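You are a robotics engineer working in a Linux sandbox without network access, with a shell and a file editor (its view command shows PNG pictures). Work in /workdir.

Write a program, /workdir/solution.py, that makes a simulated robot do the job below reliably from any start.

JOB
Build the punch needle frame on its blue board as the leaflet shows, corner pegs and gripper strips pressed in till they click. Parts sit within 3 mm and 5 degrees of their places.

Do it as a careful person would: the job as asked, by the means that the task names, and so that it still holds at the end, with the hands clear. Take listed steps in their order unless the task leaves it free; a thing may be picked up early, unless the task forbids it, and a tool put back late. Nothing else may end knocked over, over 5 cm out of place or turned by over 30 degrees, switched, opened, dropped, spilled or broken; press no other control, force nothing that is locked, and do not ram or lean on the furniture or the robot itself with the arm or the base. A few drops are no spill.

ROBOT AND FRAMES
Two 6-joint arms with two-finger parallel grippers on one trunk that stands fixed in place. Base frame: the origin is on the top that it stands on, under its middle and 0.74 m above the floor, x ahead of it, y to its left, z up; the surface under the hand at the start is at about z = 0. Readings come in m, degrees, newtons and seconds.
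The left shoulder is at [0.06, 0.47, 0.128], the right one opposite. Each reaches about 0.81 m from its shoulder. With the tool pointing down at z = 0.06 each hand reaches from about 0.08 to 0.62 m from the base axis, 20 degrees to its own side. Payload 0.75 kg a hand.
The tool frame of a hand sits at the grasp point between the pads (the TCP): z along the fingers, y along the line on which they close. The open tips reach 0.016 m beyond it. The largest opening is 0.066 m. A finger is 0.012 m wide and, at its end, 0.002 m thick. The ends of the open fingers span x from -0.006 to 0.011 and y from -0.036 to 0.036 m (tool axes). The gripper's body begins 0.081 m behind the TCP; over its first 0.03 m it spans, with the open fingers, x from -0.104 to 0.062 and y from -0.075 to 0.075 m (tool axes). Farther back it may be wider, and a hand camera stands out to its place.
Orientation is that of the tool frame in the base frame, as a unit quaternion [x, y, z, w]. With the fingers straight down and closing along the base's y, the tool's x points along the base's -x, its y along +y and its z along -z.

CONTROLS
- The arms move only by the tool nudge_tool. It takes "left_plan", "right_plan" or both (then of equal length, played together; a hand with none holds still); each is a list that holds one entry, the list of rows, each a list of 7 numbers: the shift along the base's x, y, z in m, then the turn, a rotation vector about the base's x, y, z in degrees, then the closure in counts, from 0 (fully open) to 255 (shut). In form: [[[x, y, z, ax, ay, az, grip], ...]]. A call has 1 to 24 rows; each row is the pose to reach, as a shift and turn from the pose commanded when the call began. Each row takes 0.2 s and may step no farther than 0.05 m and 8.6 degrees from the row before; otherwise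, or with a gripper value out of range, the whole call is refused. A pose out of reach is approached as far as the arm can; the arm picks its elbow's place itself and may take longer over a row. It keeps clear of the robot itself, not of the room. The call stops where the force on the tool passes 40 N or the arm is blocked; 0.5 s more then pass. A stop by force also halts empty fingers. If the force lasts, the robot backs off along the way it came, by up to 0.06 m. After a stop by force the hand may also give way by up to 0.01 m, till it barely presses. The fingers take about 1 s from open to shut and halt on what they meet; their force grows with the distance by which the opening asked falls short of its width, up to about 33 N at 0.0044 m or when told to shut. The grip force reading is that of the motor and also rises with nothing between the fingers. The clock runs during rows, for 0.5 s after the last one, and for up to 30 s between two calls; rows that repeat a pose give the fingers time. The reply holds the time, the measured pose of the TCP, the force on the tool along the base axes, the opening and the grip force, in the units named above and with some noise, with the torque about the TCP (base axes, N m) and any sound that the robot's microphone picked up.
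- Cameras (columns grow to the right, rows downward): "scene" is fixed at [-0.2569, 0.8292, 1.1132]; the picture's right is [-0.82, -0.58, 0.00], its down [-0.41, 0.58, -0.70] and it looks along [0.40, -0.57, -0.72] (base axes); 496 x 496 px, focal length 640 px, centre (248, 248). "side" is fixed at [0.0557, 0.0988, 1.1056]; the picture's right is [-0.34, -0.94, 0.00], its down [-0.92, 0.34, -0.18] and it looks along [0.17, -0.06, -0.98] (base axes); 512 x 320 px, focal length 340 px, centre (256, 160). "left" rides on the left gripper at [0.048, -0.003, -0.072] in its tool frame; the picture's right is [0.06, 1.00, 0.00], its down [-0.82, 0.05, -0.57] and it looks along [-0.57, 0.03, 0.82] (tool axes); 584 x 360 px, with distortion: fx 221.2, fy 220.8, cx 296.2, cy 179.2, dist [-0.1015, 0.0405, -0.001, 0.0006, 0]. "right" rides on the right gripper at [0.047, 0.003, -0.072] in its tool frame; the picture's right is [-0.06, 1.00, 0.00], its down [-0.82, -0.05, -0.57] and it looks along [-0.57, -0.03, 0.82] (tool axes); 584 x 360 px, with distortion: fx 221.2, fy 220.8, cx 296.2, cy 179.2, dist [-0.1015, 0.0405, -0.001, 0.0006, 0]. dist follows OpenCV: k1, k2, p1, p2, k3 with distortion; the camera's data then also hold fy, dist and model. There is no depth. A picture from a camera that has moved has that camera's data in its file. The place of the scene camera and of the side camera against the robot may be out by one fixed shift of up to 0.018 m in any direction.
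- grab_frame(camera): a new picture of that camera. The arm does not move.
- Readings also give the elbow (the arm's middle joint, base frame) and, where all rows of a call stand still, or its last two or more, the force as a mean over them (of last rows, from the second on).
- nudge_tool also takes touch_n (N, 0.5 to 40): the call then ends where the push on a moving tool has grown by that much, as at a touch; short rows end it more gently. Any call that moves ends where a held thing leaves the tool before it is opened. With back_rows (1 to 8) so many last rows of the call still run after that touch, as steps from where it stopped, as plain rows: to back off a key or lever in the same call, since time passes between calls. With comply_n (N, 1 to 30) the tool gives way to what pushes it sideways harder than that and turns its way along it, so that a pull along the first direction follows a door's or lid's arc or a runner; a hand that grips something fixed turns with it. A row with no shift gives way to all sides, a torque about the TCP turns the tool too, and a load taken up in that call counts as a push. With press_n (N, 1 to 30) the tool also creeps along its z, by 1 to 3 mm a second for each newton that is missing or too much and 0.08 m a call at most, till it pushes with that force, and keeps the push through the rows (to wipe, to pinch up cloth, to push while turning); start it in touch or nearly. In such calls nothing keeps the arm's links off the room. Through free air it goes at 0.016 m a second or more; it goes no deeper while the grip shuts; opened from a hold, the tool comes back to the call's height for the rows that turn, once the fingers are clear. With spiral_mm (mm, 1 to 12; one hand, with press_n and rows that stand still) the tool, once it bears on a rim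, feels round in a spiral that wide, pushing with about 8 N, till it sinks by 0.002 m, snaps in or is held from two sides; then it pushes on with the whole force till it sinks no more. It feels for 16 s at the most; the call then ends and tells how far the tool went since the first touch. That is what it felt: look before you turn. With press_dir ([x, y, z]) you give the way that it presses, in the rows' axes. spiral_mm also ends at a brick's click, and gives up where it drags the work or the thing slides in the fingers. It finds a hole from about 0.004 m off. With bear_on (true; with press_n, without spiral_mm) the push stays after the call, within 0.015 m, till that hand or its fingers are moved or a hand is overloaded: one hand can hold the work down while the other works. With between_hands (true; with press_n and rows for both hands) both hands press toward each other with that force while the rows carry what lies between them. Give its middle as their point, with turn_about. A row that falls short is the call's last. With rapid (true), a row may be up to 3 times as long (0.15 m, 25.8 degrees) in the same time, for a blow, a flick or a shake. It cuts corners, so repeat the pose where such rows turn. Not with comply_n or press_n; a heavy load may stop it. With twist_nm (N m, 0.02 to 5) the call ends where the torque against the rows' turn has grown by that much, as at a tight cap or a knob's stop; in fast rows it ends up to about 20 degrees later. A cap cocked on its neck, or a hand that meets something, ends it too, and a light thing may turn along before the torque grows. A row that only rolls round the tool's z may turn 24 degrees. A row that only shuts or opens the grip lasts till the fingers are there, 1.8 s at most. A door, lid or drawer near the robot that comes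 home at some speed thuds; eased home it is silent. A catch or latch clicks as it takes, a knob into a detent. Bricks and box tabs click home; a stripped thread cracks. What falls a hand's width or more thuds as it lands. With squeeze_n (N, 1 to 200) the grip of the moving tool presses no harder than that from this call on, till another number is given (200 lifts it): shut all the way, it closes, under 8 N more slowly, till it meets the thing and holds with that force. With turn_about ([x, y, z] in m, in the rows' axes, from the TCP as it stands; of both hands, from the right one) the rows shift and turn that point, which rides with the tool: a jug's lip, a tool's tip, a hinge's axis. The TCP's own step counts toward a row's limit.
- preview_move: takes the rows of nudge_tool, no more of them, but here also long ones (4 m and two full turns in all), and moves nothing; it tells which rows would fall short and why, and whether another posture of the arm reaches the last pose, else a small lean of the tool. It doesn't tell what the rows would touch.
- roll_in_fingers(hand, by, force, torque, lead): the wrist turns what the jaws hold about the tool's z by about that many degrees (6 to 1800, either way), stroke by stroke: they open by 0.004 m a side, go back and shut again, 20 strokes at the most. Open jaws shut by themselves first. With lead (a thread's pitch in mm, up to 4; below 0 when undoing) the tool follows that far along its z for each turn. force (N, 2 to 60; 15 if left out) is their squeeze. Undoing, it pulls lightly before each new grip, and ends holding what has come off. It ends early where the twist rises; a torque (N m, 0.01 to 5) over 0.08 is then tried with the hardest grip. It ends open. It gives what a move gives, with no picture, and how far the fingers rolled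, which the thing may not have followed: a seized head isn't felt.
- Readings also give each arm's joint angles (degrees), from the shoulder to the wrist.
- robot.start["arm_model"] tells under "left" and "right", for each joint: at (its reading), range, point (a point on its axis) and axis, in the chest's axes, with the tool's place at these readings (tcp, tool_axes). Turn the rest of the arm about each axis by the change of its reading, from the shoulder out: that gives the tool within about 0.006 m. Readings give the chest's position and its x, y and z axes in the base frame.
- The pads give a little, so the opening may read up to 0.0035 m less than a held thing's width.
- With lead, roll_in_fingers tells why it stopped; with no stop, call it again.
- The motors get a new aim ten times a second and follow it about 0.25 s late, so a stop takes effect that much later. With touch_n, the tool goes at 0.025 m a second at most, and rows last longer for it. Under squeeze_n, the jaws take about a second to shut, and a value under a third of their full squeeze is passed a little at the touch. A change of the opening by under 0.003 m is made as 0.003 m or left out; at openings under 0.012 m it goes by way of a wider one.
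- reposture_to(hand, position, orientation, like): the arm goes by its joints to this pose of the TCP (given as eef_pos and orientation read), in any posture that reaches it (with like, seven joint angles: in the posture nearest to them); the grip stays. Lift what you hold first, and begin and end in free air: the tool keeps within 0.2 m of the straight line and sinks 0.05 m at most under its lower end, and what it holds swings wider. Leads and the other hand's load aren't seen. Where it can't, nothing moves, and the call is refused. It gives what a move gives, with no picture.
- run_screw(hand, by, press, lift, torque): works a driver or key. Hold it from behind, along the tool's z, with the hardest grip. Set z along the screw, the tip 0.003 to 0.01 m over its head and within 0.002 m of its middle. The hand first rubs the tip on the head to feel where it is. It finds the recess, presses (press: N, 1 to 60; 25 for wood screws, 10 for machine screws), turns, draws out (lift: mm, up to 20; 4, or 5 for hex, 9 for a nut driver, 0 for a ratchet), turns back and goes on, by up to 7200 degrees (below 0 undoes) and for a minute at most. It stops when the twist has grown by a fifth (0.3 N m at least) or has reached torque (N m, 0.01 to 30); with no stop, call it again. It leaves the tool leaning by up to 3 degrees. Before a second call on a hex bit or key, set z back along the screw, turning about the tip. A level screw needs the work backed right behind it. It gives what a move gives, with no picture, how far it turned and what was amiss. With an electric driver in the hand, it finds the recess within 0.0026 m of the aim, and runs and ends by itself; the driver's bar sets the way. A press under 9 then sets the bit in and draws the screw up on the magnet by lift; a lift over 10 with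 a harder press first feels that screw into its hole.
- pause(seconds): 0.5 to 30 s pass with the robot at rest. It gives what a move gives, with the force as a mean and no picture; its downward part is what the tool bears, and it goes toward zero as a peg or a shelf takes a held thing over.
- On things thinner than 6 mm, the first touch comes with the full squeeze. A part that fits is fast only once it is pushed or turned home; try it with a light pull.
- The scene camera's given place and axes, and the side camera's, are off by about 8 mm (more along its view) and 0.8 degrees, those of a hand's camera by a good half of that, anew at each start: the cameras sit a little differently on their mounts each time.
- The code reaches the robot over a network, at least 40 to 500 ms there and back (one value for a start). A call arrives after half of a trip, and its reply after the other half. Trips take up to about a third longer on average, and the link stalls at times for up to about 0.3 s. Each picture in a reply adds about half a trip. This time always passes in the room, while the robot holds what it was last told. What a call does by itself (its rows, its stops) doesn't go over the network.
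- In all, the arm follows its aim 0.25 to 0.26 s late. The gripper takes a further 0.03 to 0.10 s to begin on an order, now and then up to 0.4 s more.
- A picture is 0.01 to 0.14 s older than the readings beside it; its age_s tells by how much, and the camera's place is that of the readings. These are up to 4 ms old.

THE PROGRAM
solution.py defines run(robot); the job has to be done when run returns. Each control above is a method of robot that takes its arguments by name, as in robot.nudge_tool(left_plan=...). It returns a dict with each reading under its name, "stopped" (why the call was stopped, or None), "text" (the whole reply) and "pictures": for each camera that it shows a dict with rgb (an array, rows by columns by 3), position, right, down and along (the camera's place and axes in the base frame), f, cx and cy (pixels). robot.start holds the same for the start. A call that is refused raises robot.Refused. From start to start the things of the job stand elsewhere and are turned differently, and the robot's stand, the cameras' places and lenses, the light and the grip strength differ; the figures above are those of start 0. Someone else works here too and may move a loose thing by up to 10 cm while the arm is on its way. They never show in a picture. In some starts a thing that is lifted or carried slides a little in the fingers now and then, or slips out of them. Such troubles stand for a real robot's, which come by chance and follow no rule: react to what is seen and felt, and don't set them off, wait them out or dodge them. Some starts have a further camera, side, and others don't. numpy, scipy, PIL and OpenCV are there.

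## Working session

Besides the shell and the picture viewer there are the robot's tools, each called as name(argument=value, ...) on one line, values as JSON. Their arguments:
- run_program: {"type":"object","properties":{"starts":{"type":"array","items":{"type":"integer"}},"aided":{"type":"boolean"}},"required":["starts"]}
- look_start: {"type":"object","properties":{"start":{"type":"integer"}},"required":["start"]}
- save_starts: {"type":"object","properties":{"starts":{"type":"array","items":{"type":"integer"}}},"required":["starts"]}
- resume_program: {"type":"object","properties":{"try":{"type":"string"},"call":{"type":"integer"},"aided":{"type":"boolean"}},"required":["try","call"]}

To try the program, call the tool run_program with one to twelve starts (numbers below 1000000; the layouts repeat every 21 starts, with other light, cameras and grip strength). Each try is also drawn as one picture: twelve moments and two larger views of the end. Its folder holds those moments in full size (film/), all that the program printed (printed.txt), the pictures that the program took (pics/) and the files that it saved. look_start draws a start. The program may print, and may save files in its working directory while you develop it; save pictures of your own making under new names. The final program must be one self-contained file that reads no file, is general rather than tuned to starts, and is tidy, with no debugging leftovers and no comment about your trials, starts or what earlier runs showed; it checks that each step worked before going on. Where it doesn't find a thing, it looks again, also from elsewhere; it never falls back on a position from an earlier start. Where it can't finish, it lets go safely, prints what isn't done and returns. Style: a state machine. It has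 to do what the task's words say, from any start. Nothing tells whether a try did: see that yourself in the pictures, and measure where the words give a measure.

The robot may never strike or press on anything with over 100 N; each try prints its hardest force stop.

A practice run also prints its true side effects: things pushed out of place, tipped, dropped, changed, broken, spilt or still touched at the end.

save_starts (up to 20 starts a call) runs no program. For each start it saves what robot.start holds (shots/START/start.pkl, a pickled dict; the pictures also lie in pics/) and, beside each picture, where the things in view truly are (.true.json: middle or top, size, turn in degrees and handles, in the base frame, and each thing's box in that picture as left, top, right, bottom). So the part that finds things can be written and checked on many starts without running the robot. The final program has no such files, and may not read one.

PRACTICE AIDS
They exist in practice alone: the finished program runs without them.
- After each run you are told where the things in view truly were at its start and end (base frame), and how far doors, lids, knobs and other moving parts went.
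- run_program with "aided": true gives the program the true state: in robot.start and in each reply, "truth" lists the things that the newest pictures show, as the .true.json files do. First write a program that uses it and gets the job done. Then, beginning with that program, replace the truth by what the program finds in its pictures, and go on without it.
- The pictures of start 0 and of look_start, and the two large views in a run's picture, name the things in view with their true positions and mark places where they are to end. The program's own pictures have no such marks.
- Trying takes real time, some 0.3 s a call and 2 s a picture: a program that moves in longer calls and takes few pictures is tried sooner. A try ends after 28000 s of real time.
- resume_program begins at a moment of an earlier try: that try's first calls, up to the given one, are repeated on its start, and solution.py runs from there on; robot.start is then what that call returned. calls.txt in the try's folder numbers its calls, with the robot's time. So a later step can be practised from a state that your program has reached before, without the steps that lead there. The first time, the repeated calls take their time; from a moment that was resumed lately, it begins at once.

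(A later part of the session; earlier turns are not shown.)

run_program(starts=[159,160,161,162,163,164,165,166,167,168,169,184], aided=true)

```text
start 159: the program ran to its end; ended at 1517 s after 978 calls; force stops 0; side effects: none; picture: runs/044_start159/film.png
truly, at the start (base frame, m): long frame bar middle [0.117, 0.325, 0.018], turned -170.0 degrees; short frame bar middle [0.308, 0.333, 0.02], turned -102.0 degrees; short frame bar middle [0.382, 0.385, 0.02], turned -90.0 degrees; long gripper strip middle [0.217, -0.14, 0.015], turned -90.0 degrees; long gripper strip middle [0.103, -0.209, 0.007], turned -109.0 degrees; short gripper strip middle [0.293, -0.115, 0.015], turned 164.0 degrees; short gripper strip middle [0.454, -0.149, 0.015], turned 177.0 degrees; corner peg middle [0.2, -0.352, 0.009], turned -64.0 degrees; corner peg middle [0.258, -0.195, 0.017], turned -20.0 degrees; corner peg middle [0.439, -0.205, 0.017], turned -124.0 degrees; corner peg middle [0.354, -0.328, 0.012], turned -99.0 degrees; long frame bar middle [0.347, 0.061, 0.02], turned 99.0 degrees; frame kit board middle [0.317, 0.105, 0.016], turned -90.0 degrees; frame leaflet middle [0.584, 0.116, 0.133], turned -93.0 degrees; cream napkin middle [0.327, -0.442, 0.022], its own corners [[0.408, -0.372, 0.001], [0.369, -0.493, 0.001], [0.342, -0.557, 0.001], [0.297, -0.387, 0.045]], 24% lying open
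truly, at the end (base frame, m): long frame bar middle [0.378, 0.141, 0.02], turned -89.0 degrees; short frame bar middle [0.296, 0.239, 0.02], turned 1.0 degrees; short frame bar middle [0.299, 0.039, 0.02], turned 1.0 degrees; long gripper strip middle [0.218, 0.137, 0.035], turned -89.0 degrees; long gripper strip middle [0.378, 0.141, 0.035], turned -89.0 degrees; short gripper strip middle [0.299, 0.039, 0.035], turned 1.0 degrees; short gripper strip middle [0.296, 0.239, 0.035], turned 1.0 degrees; corner peg middle [0.379, 0.041, 0.029], turned -62.0 degrees; corner peg middle [0.219, 0.037, 0.029], turned -123.0 degrees; corner peg middle [0.376, 0.241, 0.029], turned 34.0 degrees; corner peg middle [0.216, 0.237, 0.029], turned 151.0 degrees; long frame bar middle [0.218, 0.137, 0.02], turned 91.0 degrees; cream napkin middle [0.327, -0.442, 0.022], its own corners [[0.408, -0.372, 0.001], [0.369, -0.493, 0.001], [0.342, -0.557, 0.001], [0.297, -0.387, 0.045]], 24% lying open; yellow t-shirt middle [0.286, 0.68, 0.032], its own corners (two of the hem, then the upper outer ends) [[0.29, 0.601, 0.001], [0.282, 0.673, 0.001], [0.384, 0.729, 0.001], [0.209, 0.625, 0.001]], the middle of its top edge [0.308, 0.764, 0.005], 20% lying open; frame kit board middle [0.317, 0.105, 0.016], turned -90.0 degrees; frame leaflet middle [0.584, 0.116, 0.133], turned -93.0 degrees
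The frame is built.

start 160: the program ran to its end; ended at 1575 s after 1045 calls; force stops 0; side effects: none; picture: runs/044_start160/film.png
truly, at the start (base frame, m): long frame bar middle [0.2, 0.34, 0.02], turned -105.0 degrees; short frame bar middle [0.307, 0.285, 0.02], turned -90.0 degrees; short frame bar middle [0.398, 0.311, 0.02], turned 64.0 degrees; long gripper strip middle [0.217, -0.24, 0.015], turned -90.0 degrees; long gripper strip middle [0.275, -0.24, 0.015], turned -90.0 degrees; short gripper strip middle [0.341, -0.254, 0.015], turned -80.0 degrees; short gripper strip middle [0.452, -0.265, 0.015], turned -166.0 degrees; corner peg middle [0.145, -0.243, 0.009], turned 37.0 degrees; corner peg middle [0.181, -0.249, 0.017], turned -94.0 degrees; corner peg middle [0.347, -0.429, 0.011], turned -123.0 degrees; corner peg middle [0.407, -0.427, 0.017], turned -124.0 degrees; long frame bar middle [0.331, 0.034, 0.02], turned -130.0 degrees; frame kit board middle [0.317, 0.005, 0.016], turned -90.0 degrees; frame leaflet middle [0.595, 0.021, 0.133], turned -91.0 degrees; cream napkin middle [0.327, -0.542, 0.022], its own corners [[0.408, -0.472, 0.001], [0.369, -0.593, 0.001], [0.342, -0.657, 0.001], [0.297, -0.487, 0.045]], 24% lying open
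truly, at the end (base frame, m): long frame bar middle [0.216, 0.172, 0.02], turned -91.0 degrees; short frame bar middle [0.298, 0.27, 0.02], turned -1.0 degrees; short frame bar middle [0.294, 0.07, 0.02], turned 179.0 degrees; long gripper strip middle [0.376, 0.168, 0.035], turned 89.0 degrees; long gripper strip middle [0.216, 0.172, 0.035], turned 89.0 degrees; short gripper strip middle [0.298, 0.27, 0.035], turned 179.0 degrees; short gripper strip middle [0.294, 0.07, 0.035], turned 179.0 degrees; corner peg middle [0.374, 0.068, 0.029], turned -62.0 degrees; corner peg middle [0.378, 0.268, 0.029], turned 32.0 degrees; corner peg middle [0.218, 0.272, 0.029], turned 134.0 degrees; corner peg middle [0.214, 0.072, 0.029], turned -148.0 degrees; long frame bar middle [0.376, 0.168, 0.02], turned -91.0 degrees; cream napkin middle [0.327, -0.542, 0.022], its own corners [[0.408, -0.472, 0.001], [0.369, -0.593, 0.001], [0.342, -0.657, 0.001], [0.297, -0.487, 0.045]], 24% lying open; yellow t-shirt middle [0.286, 0.58, 0.032], its own corners (two of the hem, then the upper outer ends) [[0.29, 0.501, 0.001], [0.282, 0.573, 0.001], [0.384, 0.629, 0.001], [0.209, 0.525, 0.001]], the middle of its top edge [0.308, 0.664, 0.005], 20% lying open; frame kit board middle [0.317, 0.005, 0.016], turned -90.0 degrees
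The frame is built.

start 161: the program ran to its end; ended at 1358 s after 973 calls; force stops 0; side effects: none; picture: runs/044_start161/film.png
truly, at the start (base frame, m): long frame bar middle [0.217, 0.427, 0.02], turned 81.0 degrees; short frame bar middle [0.307, 0.385, 0.02], turned -90.0 degrees; short frame bar middle [0.451, 0.431, 0.02], turned -141.0 degrees; long gripper strip middle [0.12, -0.203, 0.012], turned 150.0 degrees; long gripper strip middle [0.248, -0.151, 0.015], turned 123.0 degrees; short gripper strip middle [0.333, -0.14, 0.015], turned -90.0 degrees; short gripper strip middle [0.376, -0.194, 0.015], turned 81.0 degrees; corner peg middle [0.129, -0.314, 0.009], turned -162.0 degrees; corner peg middle [0.134, -0.122, 0.009], turned -68.0 degrees; corner peg middle [0.4, -0.314, 0.017], turned 22.0 degrees; corner peg middle [0.297, -0.318, 0.017], turned -89.0 degrees; long frame bar middle [0.343, 0.083, 0.02], turned -87.0 degrees; frame kit board middle [0.317, 0.105, 0.016], turned -90.0 degrees; frame leaflet middle [0.599, 0.093, 0.133], turned -92.0 degrees; cream napkin middle [0.327, -0.442, 0.022], its own corners [[0.408, -0.372, 0.001], [0.369, -0.493, 0.001], [0.342, -0.557, 0.001], [0.297, -0.387, 0.045]], 24% lying open
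truly, at the end (base frame, m): long frame bar middle [0.376, 0.135, 0.02], turned 90.0 degrees; short frame bar middle [0.297, 0.237, 0.02], turned -1.0 degrees; short frame bar middle [0.296, 0.037, 0.02], turned -1.0 degrees; long gripper strip middle [0.217, 0.138, 0.035], turned 90.0 degrees; long gripper strip middle [0.376, 0.135, 0.035], turned -90.0 degrees; short gripper strip middle [0.297, 0.237, 0.035], turned 179.0 degrees; short gripper strip middle [0.296, 0.037, 0.035], turned -1.0 degrees; corner peg middle [0.376, 0.035, 0.029], turned -32.0 degrees; corner peg middle [0.377, 0.235, 0.029], turned 29.0 degrees; corner peg middle [0.217, 0.238, 0.029], turned 180.0 degrees; corner peg middle [0.216, 0.038, 0.029], turned -146.0 degrees; long frame bar middle [0.217, 0.138, 0.02], turned 90.0 degrees; cream napkin middle [0.327, -0.442, 0.022], its own corners [[0.408, -0.372, 0.001], [0.369, -0.493, 0.001], [0.342, -0.557, 0.001], [0.297, -0.387, 0.045]], 24% lying open; yellow t-shirt middle [0.286, 0.68, 0.032], its own corners (two of the hem, then the upper outer ends) [[0.29, 0.601, 0.001], [0.282, 0.673, 0.001], [0.384, 0.729, 0.001], [0.209, 0.625, 0.001]], the middle of its top edge [0.308, 0.764, 0.005], 20% lying open; frame kit board middle [0.317, 0.105, 0.016], turned -90.0 degrees; frame leaflet middle [0.599, 0.093, 0.133], turned -92.0 degrees
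The frame is built.

start 162: the program ran to its end; ended at 1505 s after 1047 calls; force stops 1, the hardest at 42 N; side effects: none; picture: runs/044_start162/film.png
truly, at the start (base frame, m): long frame bar middle [0.225, 0.328, 0.02], turned -87.0 degrees; short frame bar middle [0.307, 0.385, 0.02], turned -90.0 degrees; short frame bar middle [0.413, 0.396, 0.02], turned -103.0 degrees; long gripper strip middle [0.158, -0.125, 0.014], turned -15.0 degrees; long gripper strip middle [0.275, -0.14, 0.015], turned -90.0 degrees; short gripper strip middle [0.301, -0.005, 0.015], turned 153.0 degrees; short gripper strip middle [0.459, -0.18, 0.015], turned -84.0 degrees; corner peg middle [0.121, -0.22, 0.009], turned 131.0 degrees; corner peg middle [0.258, -0.352, 0.009], turned 111.0 degrees; corner peg middle [0.389, -0.225, 0.017], turned 176.0 degrees; corner peg middle [0.337, -0.233, 0.017], turned 77.0 degrees; long frame bar middle [0.327, 0.105, 0.02], turned -14.0 degrees; frame kit board middle [0.317, 0.105, 0.016], turned -90.0 degrees; frame leaflet middle [0.587, 0.037, 0.133], turned -90.0 degrees; cream napkin middle [0.327, -0.442, 0.022], its own corners [[0.408, -0.372, 0.001], [0.369, -0.493, 0.001], [0.342, -0.557, 0.001], [0.296, -0.387, 0.046]], 24% lying open; sample loom base middle [0.38, 0.111, -0.179], turned -90.0 degrees
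truly, at the end (base frame, m): long frame bar middle [0.218, 0.131, 0.02], turned 91.0 degrees; short frame bar middle [0.296, 0.233, 0.02], turned 1.0 degrees; short frame bar middle [0.299, 0.033, 0.02], turned 1.0 degrees; long gripper strip middle [0.377, 0.135, 0.035], turned -89.0 degrees; long gripper strip middle [0.218, 0.131, 0.035], turned -89.0 degrees; short gripper strip middle [0.299, 0.033, 0.035], turned -179.0 degrees; short gripper strip middle [0.296, 0.233, 0.035], turned -179.0 degrees; corner peg middle [0.219, 0.031, 0.029], turned -119.0 degrees; corner peg middle [0.379, 0.035, 0.029], turned 118.0 degrees; corner peg middle [0.376, 0.235, 0.029], turned 31.0 degrees; corner peg middle [0.217, 0.231, 0.029], turned 177.0 degrees; long frame bar middle [0.377, 0.135, 0.02], turned -89.0 degrees; cream napkin middle [0.327, -0.442, 0.022], its own corners [[0.408, -0.372, 0.001], [0.369, -0.493, 0.001], [0.342, -0.557, 0.001], [0.297, -0.387, 0.046]], 24% lying open; yellow t-shirt middle [0.286, 0.68, 0.032], its own corners (two of the hem, then the upper outer ends) [[0.29, 0.601, 0.001], [0.282, 0.673, 0.001], [0.384, 0.729, 0.001], [0.209, 0.625, 0.001]], the middle of its top edge [0.308, 0.764, 0.005], 20% lying open; frame kit board middle [0.317, 0.105, 0.016], turned -90.0 degrees
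The frame is built.

start 163: the program ran to its end; ended at 1955 s after 1098 calls; force stops 0; side effects: none; picture: runs/044_start163/film.png
truly, at the start (base frame, m): long frame bar middle [0.128, 0.179, 0.017], turned 127.0 degrees; short frame bar middle [0.307, 0.185, 0.02], turned -90.0 degrees; short frame bar middle [0.393, 0.228, 0.02], turned 76.0 degrees; long gripper strip middle [0.231, -0.359, 0.015], turned -84.0 degrees; long gripper strip middle [0.275, -0.34, 0.015], turned -90.0 degrees; short gripper strip middle [0.255, -0.186, 0.015], turned -140.0 degrees; short gripper strip middle [0.436, -0.542, 0.007], turned -2.0 degrees; corner peg middle [0.207, -0.505, 0.017], turned 152.0 degrees; corner peg middle [0.153, -0.34, 0.009], turned -126.0 degrees; corner peg middle [0.291, -0.528, 0.012], turned -84.0 degrees; corner peg middle [0.439, -0.375, 0.017], turned -138.0 degrees; long frame bar middle [0.375, -0.06, 0.02], turned -88.0 degrees; yellow t-shirt middle [0.286, 0.48, 0.032], its own corners (two of the hem, then the upper outer ends) [[0.29, 0.401, 0.001], [0.282, 0.473, 0.001], [0.384, 0.529, 0.001], [0.209, 0.425, 0.001]], the middle of its top edge [0.308, 0.564, 0.005], 20% lying open; cream napkin middle [0.327, -0.642, 0.022], its own corners [[0.408, -0.572, 0.001], [0.369, -0.693, 0.001], [0.342, -0.757, 0.001], [0.296, -0.587, 0.046]], 24% lying open; maple punch needle middle [0.719, 0.686, 0.011], turned -25.0 degrees
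truly, at the end (base frame, m): long frame bar middle [0.217, 0.17, 0.02], turned 91.0 degrees; short frame bar middle [0.296, 0.271, 0.02], turned 1.0 degrees; short frame bar middle [0.298, 0.071, 0.02], turned -180.0 degrees; long gripper strip middle [0.377, 0.172, 0.035], turned -89.0 degrees; long gripper strip middle [0.217, 0.17, 0.035], turned -89.0 degrees; short gripper strip middle [0.298, 0.071, 0.035], turned -180.0 degrees; short gripper strip middle [0.296, 0.271, 0.035], turned -179.0 degrees; corner peg middle [0.216, 0.27, 0.029], turned 92.0 degrees; corner peg middle [0.378, 0.072, 0.029], turned -62.0 degrees; corner peg middle [0.218, 0.07, 0.03], turned -119.0 degrees; corner peg middle [0.376, 0.272, 0.029], turned 32.0 degrees; long frame bar middle [0.377, 0.172, 0.02], turned -89.0 degrees; yellow t-shirt middle [0.286, 0.48, 0.032], its own corners (two of the hem, then the upper outer ends) [[0.29, 0.401, 0.001], [0.282, 0.473, 0.001], [0.384, 0.529, 0.001], [0.209, 0.425, 0.001]], the middle of its top edge [0.308, 0.564, 0.005], 20% lying open; cream napkin middle [0.327, -0.642, 0.022], its own corners [[0.408, -0.572, 0.001], [0.369, -0.693, 0.001], [0.342, -0.757, 0.001], [0.296, -0.587, 0.046]], 24% lying open; frame kit board middle [0.317, -0.095, 0.016], turned -90.0 degrees; frame leaflet middle [0.6, -0.138, 0.133], turned -92.0 degrees
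The frame is built.

start 164: the program ran to its end; ended at 1493 s after 976 calls; force stops 0; side effects: none; picture: runs/044_start164/film.png
truly, at the start (base frame, m): long frame bar middle [0.232, 0.395, 0.02], turned -90.0 degrees; short frame bar middle [0.286, 0.308, 0.02], turned 91.0 degrees; short frame bar middle [0.408, 0.456, 0.02], turned 75.0 degrees; long gripper strip middle [0.122, -0.152, 0.012], turned 5.0 degrees; long gripper strip middle [0.279, -0.128, 0.015], turned -90.0 degrees; short gripper strip middle [0.186, 0.007, 0.015], turned 110.0 degrees; short gripper strip middle [0.391, -0.14, 0.015], turned -90.0 degrees; corner peg middle [0.15, -0.282, 0.009], turned -127.0 degrees; corner peg middle [0.151, -0.313, 0.009], turned 127.0 degrees; corner peg middle [0.431, -0.235, 0.017], turned 20.0 degrees; corner peg middle [0.437, -0.184, 0.017], turned -97.0 degrees; long frame bar middle [0.419, 0.112, 0.02], turned -78.0 degrees; frame kit board middle [0.317, 0.105, 0.016], turned -90.0 degrees; frame leaflet middle [0.622, 0.112, 0.133], turned -91.0 degrees; cream napkin middle [0.327, -0.442, 0.022], its own corners [[0.408, -0.372, 0.001], [0.369, -0.493, 0.001], [0.342, -0.557, 0.001], [0.297, -0.387, 0.045]], 24% lying open
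truly, at the end (base frame, m): long frame bar middle [0.217, 0.187, 0.02], turned -90.0 degrees; short frame bar middle [0.297, 0.288, 0.02], turned -180.0 degrees; short frame bar middle [0.297, 0.087, 0.02], turned -180.0 degrees; long gripper strip middle [0.217, 0.187, 0.035], turned 90.0 degrees; long gripper strip middle [0.377, 0.188, 0.035], turned 90.0 degrees; short gripper strip middle [0.297, 0.288, 0.035], turned -180.0 degrees; short gripper strip middle [0.297, 0.087, 0.035], turned -180.0 degrees; corner peg middle [0.377, 0.288, 0.029], turned 29.0 degrees; corner peg middle [0.217, 0.087, 0.029], turned -120.0 degrees; corner peg middle [0.217, 0.287, 0.029], turned 91.0 degrees; corner peg middle [0.377, 0.088, 0.029], turned -28.0 degrees; long frame bar middle [0.377, 0.188, 0.02], turned -90.0 degrees; cream napkin middle [0.327, -0.442, 0.022], its own corners [[0.408, -0.372, 0.001], [0.369, -0.493, 0.001], [0.342, -0.557, 0.001], [0.297, -0.387, 0.045]], 24% lying open; yellow t-shirt middle [0.286, 0.68, 0.032], its own corners (two of the hem, then the upper outer ends) [[0.29, 0.601, 0.001], [0.282, 0.673, 0.001], [0.384, 0.729, 0.001], [0.209, 0.625, 0.001]], the middle of its top edge [0.308, 0.764, 0.005], 20% lying open; frame kit board middle [0.317, 0.105, 0.016], turned -90.0 degrees
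The frame is built.

start 165: the program ran to its end; ended at 1580 s after 1067 calls; force stops 0; side effects: none; picture: runs/044_start165/film.png
truly, at the start (base frame, m): long frame bar middle [0.232, 0.395, 0.02], turned -90.0 degrees; short frame bar middle [0.307, 0.385, 0.02], turned -90.0 degrees; short frame bar middle [0.435, 0.443, 0.02], turned 121.0 degrees; long gripper strip middle [0.217, -0.14, 0.015], turned -90.0 degrees; long gripper strip middle [0.275, -0.14, 0.015], turned -90.0 degrees; short gripper strip middle [0.333, -0.14, 0.015], turned -90.0 degrees; short gripper strip middle [0.412, -0.172, 0.015], turned -160.0 degrees; corner peg middle [0.18, -0.301, 0.017], turned 125.0 degrees; corner peg middle [0.181, -0.149, 0.017], turned 60.0 degrees; corner peg middle [0.329, -0.223, 0.017], turned 62.0 degrees; corner peg middle [0.439, -0.255, 0.017], turned 106.0 degrees; long frame bar middle [0.338, 0.056, 0.02], turned 33.0 degrees; frame kit board middle [0.317, 0.105, 0.016], turned -90.0 degrees; frame leaflet middle [0.593, 0.053, 0.133], turned -88.0 degrees; cream napkin middle [0.327, -0.442, 0.022], its own corners [[0.408, -0.372, 0.001], [0.369, -0.493, 0.001], [0.342, -0.557, 0.001], [0.297, -0.387, 0.045]], 24% lying open
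truly, at the end (base frame, m): long frame bar middle [0.218, 0.137, 0.02], turned 90.0 degrees; short frame bar middle [0.299, 0.237, 0.02], turned 0.0 degrees; short frame bar middle [0.297, 0.037, 0.02], turned 180.0 degrees; long gripper strip middle [0.218, 0.137, 0.035], turned -90.0 degrees; long gripper strip middle [0.378, 0.137, 0.035], turned -90.0 degrees; short gripper strip middle [0.297, 0.037, 0.035], turned 180.0 degrees; short gripper strip middle [0.299, 0.237, 0.035], turned 0.0 degrees; corner peg middle [0.379, 0.237, 0.029], turned 29.0 degrees; corner peg middle [0.217, 0.037, 0.029], turned -119.0 degrees; corner peg middle [0.219, 0.237, 0.029], turned 149.0 degrees; corner peg middle [0.377, 0.037, 0.029], turned -62.0 degrees; long frame bar middle [0.378, 0.137, 0.02], turned 90.0 degrees; cream napkin middle [0.327, -0.442, 0.022], its own corners [[0.408, -0.372, 0.001], [0.369, -0.493, 0.001], [0.342, -0.557, 0.001], [0.297, -0.387, 0.045]], 24% lying open; yellow t-shirt middle [0.286, 0.68, 0.032], its own corners (two of the hem, then the upper outer ends) [[0.29, 0.601, 0.001], [0.282, 0.673, 0.001], [0.384, 0.729, 0.001], [0.209, 0.625, 0.001]], the middle of its top edge [0.308, 0.764, 0.005], 20% lying open; frame kit board middle [0.317, 0.105, 0.016], turned -90.0 degrees
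The frame is built.

start 166: the program ran to its end; ended at 1542 s after 981 calls; force stops 0; side effects: none; picture: runs/044_start166/film.png
truly, at the start (base frame, m): long frame bar middle [0.231, 0.332, 0.02], turned -93.0 degrees; short frame bar middle [0.307, 0.285, 0.02], turned -90.0 degrees; short frame bar middle [0.424, 0.358, 0.02], turned -49.0 degrees; long gripper strip middle [0.16, -0.303, 0.014], turned 15.0 degrees; long gripper strip middle [0.275, -0.26, 0.015], turned -90.0 degrees; short gripper strip middle [0.162, -0.152, 0.013], turned -55.0 degrees; short gripper strip middle [0.464, -0.276, 0.015], turned -59.0 degrees; corner peg middle [0.154, -0.364, 0.007], turned -170.0 degrees; corner peg middle [0.273, -0.43, 0.017], turned 19.0 degrees; corner peg middle [0.384, -0.22, 0.017], turned 173.0 degrees; corner peg middle [0.447, -0.414, 0.017], turned 117.0 degrees; long frame bar middle [0.338, 0.033, 0.02], turned 19.0 degrees; frame kit board middle [0.317, 0.005, 0.016], turned -90.0 degrees; frame leaflet middle [0.598, 0.008, 0.133], turned -93.0 degrees; cream napkin middle [0.327, -0.542, 0.022], its own corners [[0.408, -0.472, 0.001], [0.369, -0.593, 0.001], [0.342, -0.657, 0.001], [0.297, -0.487, 0.045]], 24% lying open
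truly, at the end (base frame, m): long frame bar middle [0.218, 0.172, 0.02], turned -90.0 degrees; short frame bar middle [0.299, 0.271, 0.02], turned -1.0 degrees; short frame bar middle [0.298, 0.071, 0.02], turned -1.0 degrees; long gripper strip middle [0.378, 0.17, 0.035], turned 90.0 degrees; long gripper strip middle [0.218, 0.172, 0.035], turned -90.0 degrees; short gripper strip middle [0.299, 0.271, 0.035], turned -1.0 degrees; short gripper strip middle [0.298, 0.071, 0.035], turned -1.0 degrees; corner peg middle [0.219, 0.272, 0.029], turned 151.0 degrees; corner peg middle [0.217, 0.072, 0.029], turned -121.0 degrees; corner peg middle [0.379, 0.27, 0.029], turned 58.0 degrees; corner peg middle [0.377, 0.07, 0.029], turned -60.0 degrees; long frame bar middle [0.378, 0.17, 0.02], turned 90.0 degrees; cream napkin middle [0.327, -0.542, 0.022], its own corners [[0.408, -0.472, 0.001], [0.369, -0.593, 0.001], [0.342, -0.657, 0.001], [0.297, -0.487, 0.045]], 24% lying open; yellow t-shirt middle [0.286, 0.58, 0.032], its own corners (two of the hem, then the upper outer ends) [[0.29, 0.501, 0.001], [0.282, 0.573, 0.001], [0.384, 0.629, 0.001], [0.209, 0.525, 0.001]], the middle of its top edge [0.308, 0.664, 0.005], 20% lying open; frame kit board middle [0.317, 0.005, 0.016], turned -90.0 degrees
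The frame is built.

start 167: the program ran to its end; ended at 1580 s after 979 calls; force stops 0; side effects: none; picture: runs/044_start167/film.png
truly, at the start (base frame, m): long frame bar middle [0.136, 0.231, 0.018], turned 30.0 degrees; short frame bar middle [0.307, 0.285, 0.02], turned -90.0 degrees; short frame bar middle [0.403, 0.359, 0.02], turned -84.0 degrees; long gripper strip middle [0.217, -0.24, 0.015], turned -90.0 degrees; long gripper strip middle [0.275, -0.24, 0.015], turned -90.0 degrees; short gripper strip middle [0.267, -0.104, 0.015], turned 135.0 degrees; short gripper strip middle [0.391, -0.24, 0.015], turned -90.0 degrees; corner peg middle [0.139, -0.297, 0.009], turned -77.0 degrees; corner peg middle [0.147, -0.25, 0.009], turned 28.0 degrees; corner peg middle [0.391, -0.45, 0.009], turned -102.0 degrees; corner peg middle [0.453, -0.288, 0.017], turned 170.0 degrees; long frame bar middle [0.387, 0.005, 0.02], turned -90.0 degrees; frame kit board middle [0.317, 0.005, 0.016], turned -90.0 degrees; frame leaflet middle [0.618, -0.044, 0.133], turned -85.0 degrees; cream napkin middle [0.327, -0.542, 0.022], its own corners [[0.408, -0.472, 0.001], [0.369, -0.593, 0.001], [0.342, -0.657, 0.001], [0.296, -0.487, 0.046]], 24% lying open
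truly, at the end (base frame, m): long frame bar middle [0.215, 0.17, 0.02], turned 91.0 degrees; short frame bar middle [0.294, 0.272, 0.02], turned 1.0 degrees; short frame bar middle [0.296, 0.072, 0.02], turned 1.0 degrees; long gripper strip middle [0.215, 0.17, 0.035], turned -89.0 degrees; long gripper strip middle [0.375, 0.174, 0.035], turned 91.0 degrees; short gripper strip middle [0.294, 0.272, 0.035], turned -179.0 degrees; short gripper strip middle [0.296, 0.072, 0.035], turned -179.0 degrees; corner peg middle [0.374, 0.273, 0.029], turned 61.0 degrees; corner peg middle [0.216, 0.07, 0.029], turned -119.0 degrees; corner peg middle [0.214, 0.27, 0.029], turned -121.0 degrees; corner peg middle [0.376, 0.074, 0.029], turned -29.0 degrees; long frame bar middle [0.375, 0.174, 0.02], turned -89.0 degrees; cream napkin middle [0.327, -0.541, 0.021], its own corners [[0.407, -0.468, 0.002], [0.371, -0.593, 0.001], [0.342, -0.657, 0.001], [0.298, -0.488, 0.042]], 24% lying open; yellow t-shirt middle [0.286, 0.58, 0.032], its own corners (two of the hem, then the upper outer ends) [[0.29, 0.501, 0.001], [0.282, 0.573, 0.001], [0.384, 0.629, 0.001], [0.209, 0.525, 0.001]], the middle of its top edge [0.308, 0.664, 0.005], 20% lying open; frame kit board middle [0.317, 0.005, 0.016], turned -90.0 degrees
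The frame is built.

start 168: the program ran to its end; ended at 1560 s after 1028 calls; force stops 0; side effects: none; picture: runs/044_start168/film.png
truly, at the start (base frame, m): long frame bar middle [0.199, 0.273, 0.02], turned 66.0 degrees; short frame bar middle [0.307, 0.335, 0.02], turned -90.0 degrees; short frame bar middle [0.424, 0.396, 0.02], turned -98.0 degrees; long gripper strip middle [0.226, -0.211, 0.015], turned 81.0 degrees; long gripper strip middle [0.275, -0.19, 0.015], turned -90.0 degrees; short gripper strip middle [0.333, -0.19, 0.015], turned -90.0 degrees; short gripper strip middle [0.442, -0.288, 0.015], turned 76.0 degrees; corner peg middle [0.156, -0.187, 0.009], turned 137.0 degrees; corner peg middle [0.275, -0.33, 0.028], turned -90.0 degrees; corner peg middle [0.302, -0.293, 0.017], turned 84.0 degrees; corner peg middle [0.347, -0.294, 0.017], turned 165.0 degrees; long frame bar middle [0.422, 0.059, 0.02], turned -78.0 degrees; frame kit board middle [0.317, 0.055, 0.016], turned -90.0 degrees; frame leaflet middle [0.592, 0.037, 0.133], turned -92.0 degrees; cream napkin middle [0.327, -0.492, 0.022], its own corners [[0.408, -0.422, 0.001], [0.369, -0.543, 0.001], [0.342, -0.607, 0.001], [0.297, -0.437, 0.045]], 24% lying open
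truly, at the end (base frame, m): long frame bar middle [0.218, 0.146, 0.02], turned 90.0 degrees; short frame bar middle [0.299, 0.247, 0.02], turned 0.0 degrees; short frame bar middle [0.297, 0.047, 0.02], turned 0.0 degrees; long gripper strip middle [0.218, 0.146, 0.035], turned 90.0 degrees; long gripper strip middle [0.378, 0.147, 0.035], turned -90.0 degrees; short gripper strip middle [0.297, 0.047, 0.035], turned -180.0 degrees; short gripper strip middle [0.299, 0.247, 0.035], turned -180.0 degrees; corner peg middle [0.219, 0.246, 0.029], turned 167.0 degrees; corner peg middle [0.377, 0.047, 0.029], turned -120.0 degrees; corner peg middle [0.379, 0.247, 0.029], turned 29.0 degrees; corner peg middle [0.217, 0.046, 0.029], turned -108.0 degrees; long frame bar middle [0.378, 0.147, 0.02], turned -90.0 degrees; cream napkin middle [0.327, -0.492, 0.022], its own corners [[0.408, -0.422, 0.001], [0.369, -0.543, 0.001], [0.342, -0.607, 0.001], [0.297, -0.437, 0.045]], 24% lying open; yellow t-shirt middle [0.286, 0.63, 0.032], its own corners (two of the hem, then the upper outer ends) [[0.29, 0.551, 0.001], [0.282, 0.623, 0.001], [0.384, 0.679, 0.001], [0.209, 0.575, 0.001]], the middle of its top edge [0.308, 0.714, 0.005], 20% lying open; frame kit board middle [0.317, 0.055, 0.016], turned -90.0 degrees
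The frame is built.

start 169: the program ran to its end; ended at 1478 s after 1040 calls; force stops 0; side effects: none; picture: runs/044_start169/film.png
truly, at the start (base frame, m): long frame bar middle [0.232, 0.395, 0.02], turned -90.0 degrees; short frame bar middle [0.313, 0.392, 0.02], turned 85.0 degrees; short frame bar middle [0.382, 0.385, 0.02], turned -90.0 degrees; long gripper strip middle [0.217, -0.14, 0.015], turned -90.0 degrees; long gripper strip middle [0.275, -0.14, 0.015], turned -90.0 degrees; short gripper strip middle [0.15, -0.02, 0.007], turned -100.0 degrees; short gripper strip middle [0.391, -0.14, 0.015], turned -90.0 degrees; corner peg middle [0.181, -0.136, 0.017], turned 127.0 degrees; corner peg middle [0.165, -0.181, 0.011], turned 143.0 degrees; corner peg middle [0.45, -0.25, 0.017], turned 87.0 degrees; corner peg middle [0.416, -0.308, 0.017], turned 69.0 degrees; long frame bar middle [0.327, 0.031, 0.02], turned 178.0 degrees; frame kit board middle [0.317, 0.105, 0.016], turned -90.0 degrees; frame leaflet middle [0.61, 0.107, 0.133], turned -98.0 degrees; cream napkin middle [0.327, -0.442, 0.022], its own corners [[0.408, -0.372, 0.001], [0.369, -0.493, 0.001], [0.342, -0.557, 0.001], [0.297, -0.387, 0.045]], 24% lying open
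truly, at the end (base frame, m): long frame bar middle [0.218, 0.131, 0.02], turned -89.0 degrees; short frame bar middle [0.297, 0.233, 0.02], turned -178.0 degrees; short frame bar middle [0.298, 0.033, 0.02], turned 2.0 degrees; long gripper strip middle [0.218, 0.131, 0.035], turned -89.0 degrees; long gripper strip middle [0.377, 0.135, 0.035], turned -89.0 degrees; short gripper strip middle [0.297, 0.233, 0.035], turned 2.0 degrees; short gripper strip middle [0.298, 0.033, 0.035], turned 2.0 degrees; corner peg middle [0.377, 0.235, 0.029], turned 57.0 degrees; corner peg middle [0.217, 0.231, 0.029], turned 154.0 degrees; corner peg middle [0.218, 0.031, 0.029], turned -121.0 degrees; corner peg middle [0.378, 0.035, 0.029], turned -30.0 degrees; long frame bar middle [0.377, 0.135, 0.02], turned 91.0 degrees; cream napkin middle [0.327, -0.442, 0.022], its own corners [[0.408, -0.372, 0.001], [0.369, -0.493, 0.001], [0.342, -0.557, 0.001], [0.297, -0.387, 0.045]], 24% lying open; yellow t-shirt middle [0.286, 0.68, 0.032], its own corners (two of the hem, then the upper outer ends) [[0.29, 0.601, 0.001], [0.282, 0.673, 0.001], [0.384, 0.729, 0.001], [0.209, 0.625, 0.001]], the middle of its top edge [0.308, 0.764, 0.005], 20% lying open; frame kit board middle [0.318, 0.105, 0.016], turned -90.0 degrees
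The frame is built.

start 184: the program ran to its end; ended at 1655 s after 1073 calls; force stops 0; side effects: none; picture: runs/044_start184/film.png
truly, at the start (base frame, m): long frame bar middle [0.128, 0.179, 0.017], turned 127.0 degrees; short frame bar middle [0.307, 0.185, 0.02], turned -90.0 degrees; short frame bar middle [0.393, 0.228, 0.02], turned 76.0 degrees; long gripper strip middle [0.231, -0.359, 0.015], turned -84.0 degrees; long gripper strip middle [0.275, -0.34, 0.015], turned -90.0 degrees; short gripper strip middle [0.255, -0.186, 0.015], turned -140.0 degrees; short gripper strip middle [0.436, -0.542, 0.007], turned -2.0 degrees; corner peg middle [0.207, -0.505, 0.017], turned 152.0 degrees; corner peg middle [0.153, -0.34, 0.009], turned -126.0 degrees; corner peg middle [0.291, -0.528, 0.012], turned -84.0 degrees; corner peg middle [0.439, -0.375, 0.017], turned -138.0 degrees; long frame bar middle [0.375, -0.06, 0.02], turned -88.0 degrees; yellow t-shirt middle [0.286, 0.48, 0.032], its own corners (two of the hem, then the upper outer ends) [[0.29, 0.401, 0.001], [0.282, 0.473, 0.001], [0.384, 0.529, 0.001], [0.209, 0.425, 0.001]], the middle of its top edge [0.308, 0.564, 0.005], 20% lying open; cream napkin middle [0.327, -0.642, 0.022], its own corners [[0.408, -0.572, 0.001], [0.369, -0.693, 0.001], [0.342, -0.757, 0.001], [0.296, -0.587, 0.046]], 24% lying open; maple punch needle middle [0.719, 0.686, 0.011], turned -25.0 degrees; frame kit board middle [0.317, -0.095, 0.016], turned -90.0 degrees
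truly, at the end (base frame, m): long frame bar middle [0.217, 0.178, 0.02], turned 90.0 degrees; short frame bar middle [0.296, 0.279, 0.02], turned 0.0 degrees; short frame bar middle [0.298, 0.079, 0.02], turned -179.0 degrees; long gripper strip middle [0.217, 0.178, 0.035], turned 90.0 degrees; long gripper strip middle [0.377, 0.18, 0.035], turned 90.0 degrees; short gripper strip middle [0.298, 0.079, 0.035], turned 1.0 degrees; short gripper strip middle [0.296, 0.279, 0.035], turned 0.0 degrees; corner peg middle [0.216, 0.278, 0.029], turned 91.0 degrees; corner peg middle [0.376, 0.28, 0.029], turned 22.0 degrees; corner peg middle [0.218, 0.078, 0.029], turned -117.0 degrees; corner peg middle [0.378, 0.08, 0.029], turned -57.0 degrees; long frame bar middle [0.377, 0.18, 0.02], turned -90.0 degrees; yellow t-shirt middle [0.286, 0.48, 0.032], its own corners (two of the hem, then the upper outer ends) [[0.29, 0.401, 0.001], [0.282, 0.473, 0.001], [0.384, 0.529, 0.001], [0.209, 0.425, 0.001]], the middle of its top edge [0.308, 0.564, 0.005], 20% lying open; cream napkin middle [0.327, -0.642, 0.022], its own corners [[0.408, -0.572, 0.001], [0.369, -0.693, 0.001], [0.342, -0.757, 0.001], [0.297, -0.587, 0.046]], 24% lying open; frame kit board middle [0.317, -0.095, 0.016], turned -90.0 degrees; frame leaflet middle [0.6, -0.138, 0.133], turned -92.0 degrees
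The frame is built.
```

```bash
cd /workdir/dev; export OMP_NUM_THREADS=1; python3 s.py 044; cat fin.py | head -30
```

```text
044_start159 L12 |52:2L F |105:1L F |154:3L F vv nudges2 |223:4L F vv nudges3 |295:11R H F v + |371:10R H F v + |445:12R H F vv + |537:9R H F v + |620:5R F v - presss8 + |695:6L F v - presss9 + |777:7R F v - presss11 + |849:8R S |881:8L F v - presss10 + I END 978 cpu36
044_start160 L13 |52:1L F |109:3L S |135:2L F |186:3L F vv nudges3 |251:4L F vv nudges2 |325:12R H F vv + |408:10R H F vv + |493:11R H F vv + |574:9R H F v + |657:5R F v - presss8 + |722:6R S |748:6L F v - presss9 + |832:8R S |858:8L F v - presss10 + |930:7R F vvv - presss11 + I END 1045 cpu40
044_start161 L14 |52:2L 
     <68 the long bar slipped out of the left hand> searchp2 |77:2L F |134:1L F |187:3L F vv nudges3 |263:4L F vv nudges2 |328:10R H F v + |402:12R H F v + |480:11R 
     <485 the peg is not where it was> checkp11 |496:11R H F v + |564:9R H F v + |651:5R F v - presss8 + |729:6L F v - presss9 + |807:7R F v - presss11 + |884:8L F v - presss10 + I END 973 cpu44
044_start162 L15 |52:2L F |96:1L 
     <99 the long bar is not where it was> checkp1 |109:1L F |156:4L F vv nudges2 |226:8L S |255:3L F vv nudges3 |326:10R H F vv + |413:12R H F v + |489:11R H F v + |559:9R H F v - presss7 + |668:5R F v - presss8 + |742:6L F v - presss9 + |826:8L F v - presss11 + |895:7R S |924:7L F v - presss10 + I presss4 !42 - I END 1047 cpu45
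044_start163 L16 |52:1L F |106:4L 
     <110 the short bar is not where it was> checkp4 |119:4L 
     <138 the short bar slipped out of the left hand> searchp4 |147:4L S |174:2L F |218:3L F vv nudges2 |284:4L F vv nudges3 |356:11R H F v + |429:10R H F v + |511:9R H F v + shovep12 checkp12 
     <610 no way to bring a peg to its place was found> checkp12 lost[12] searchp12 |626:12R S |653:12R H F v + |735:5R F v - presss8 + |802:6R S |826:6L F v - presss9 + |912:7R H F v + |990:8R F vv - presss11 + I END 1098 cpu90
044_start164 L17 |52:1L F |100:2L F |151:3L F vv nudges3 |219:4L F vv nudges2 |287:10R H F v + |356:9R H F v + |435:11R H F v + |512:12R H F vv + |605:6L F v - presss9 + |684:5R F v - presss8 + |766:7L F v - presss10 + |839:8R F v - presss11 + I presss6 - I END 976 cpu38
044_start165 L18 |52:2L F |93:1L F |150:3L 
     <155 the short bar is not where it was> checkp3 |165:3L 
     <170 the short bar is not where it was> checkp3 |180:3L F vv nudges3 |254:4L F vv nudges2 |321:11R H F v + |394:9R H F v + |470:12R H F v + |548:10R H F v + |633:5L F vv + |695:6L S |726:6L F v - presss9 + |810:7R F 
     <830 the right arm didn't get there: out of reach> F v - |871:7L F v - presss10 + |951:8R F vv - presss11 + I END 1067 cpu40
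044_start166 L19 |52:1L F |111:2L F |161:3L F vv nudges3 |231:4L F vv nudges2 |303:12R H F v + |377:11R H F v + |451:10R H F v + |524:9R H F v + |607:5R F v - presss8 + |686:6R S |713:6L F v - presss9 + |790:7L F v - presss10 + |868:8R F vv - presss11 + I END 981 cpu63
044_start167 L20 |52:1L F |107:3L S |132:2L F |183:3L F vv nudges3 |253:4L F vv nudges2 |325:9R H F v + |403:10R H F v + |472:12R H F v + |552:11R H F v + |639:5R F v - presss8 + |700:6R S |728:6L F v - presss9 + |806:8L F v - presss10 + |882:7R F v - presss11 + I END 979 cpu37
044_start168 L0 |52:1L F |107:2L F |153:3L F vv nudges3 |224:4L 
     <244 the short bar slipped out of the left hand> searchp4 |254:4L F vv nudges2 |322:9R H F v + |399:11R H F vv + |493:12R H F v + |568:10R S 
     <597 the peg is not where it was> checkp10 |610:10R H F v + |693:5R F v - presss8 + |752:6L S |781:6L F v - presss9 + |858:8R F v - presss11 + |932:7R S |957:7L F v + I END 1028 cpu46
044_start169 L1 |52:2L F |102:1L F checkp3 |161:3L F vv nudges2 |230:4L F vv nudges3 |296:11R H F v + |371:9R H F v + |445:10R H F v + |518:12R S |550:12R H F v + |635:5R F v - presss8 + |701:6L F v + |760:7R H F v - presss10 + |857:8R F v - |913:8L F vvv - presss11 + I END 1040 cpu42
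044_start184 L16 |51:1L F |113:3L S |143:2L F |201:4L F vv nudges2 |265:3L F vv nudges3 |332:9R H F v + |411:12R H F v + |480:10R H F v + shovep11 checkp11 |578:11R S |603:11R H F v + |687:5R F v - presss8 + |760:6R S |787:6L F v - presss9 + |874:7R H F v - presss10 + |979:8R F v - presss11 + I END 1073 cpu71
"""fin.py RUN.. : last known truth of each part, in the frame's terms"""
from util import *
import glob
def hist(r):
    out=[]
    for n,name,kw,x in readlog(r):
        if x.get('truth'): out.append((n,x['truth']))
    return out
if __name__=='__main__':
  for d in sorted(x for p in sys.argv[1:] for x in glob.glob(f'/workdir/runs/{p}*')):
    r=d.split('/')[-1];last={}
    for n,T in hist(r):
        z=sorted(round(t['centre'][2]*1e3) for t in T if 'peg' in t['name'] and t.get('tilt',0)<5 and .026<t['centre'][2]<.0335 and t['centre'][1]>-.1)
        if z and z!=last.get('z') and len(z)==4: print(r,n,z,[round(t['centre'][2]*1e3) for t in T if 'bar' in t['name']]);last['z']=z
```

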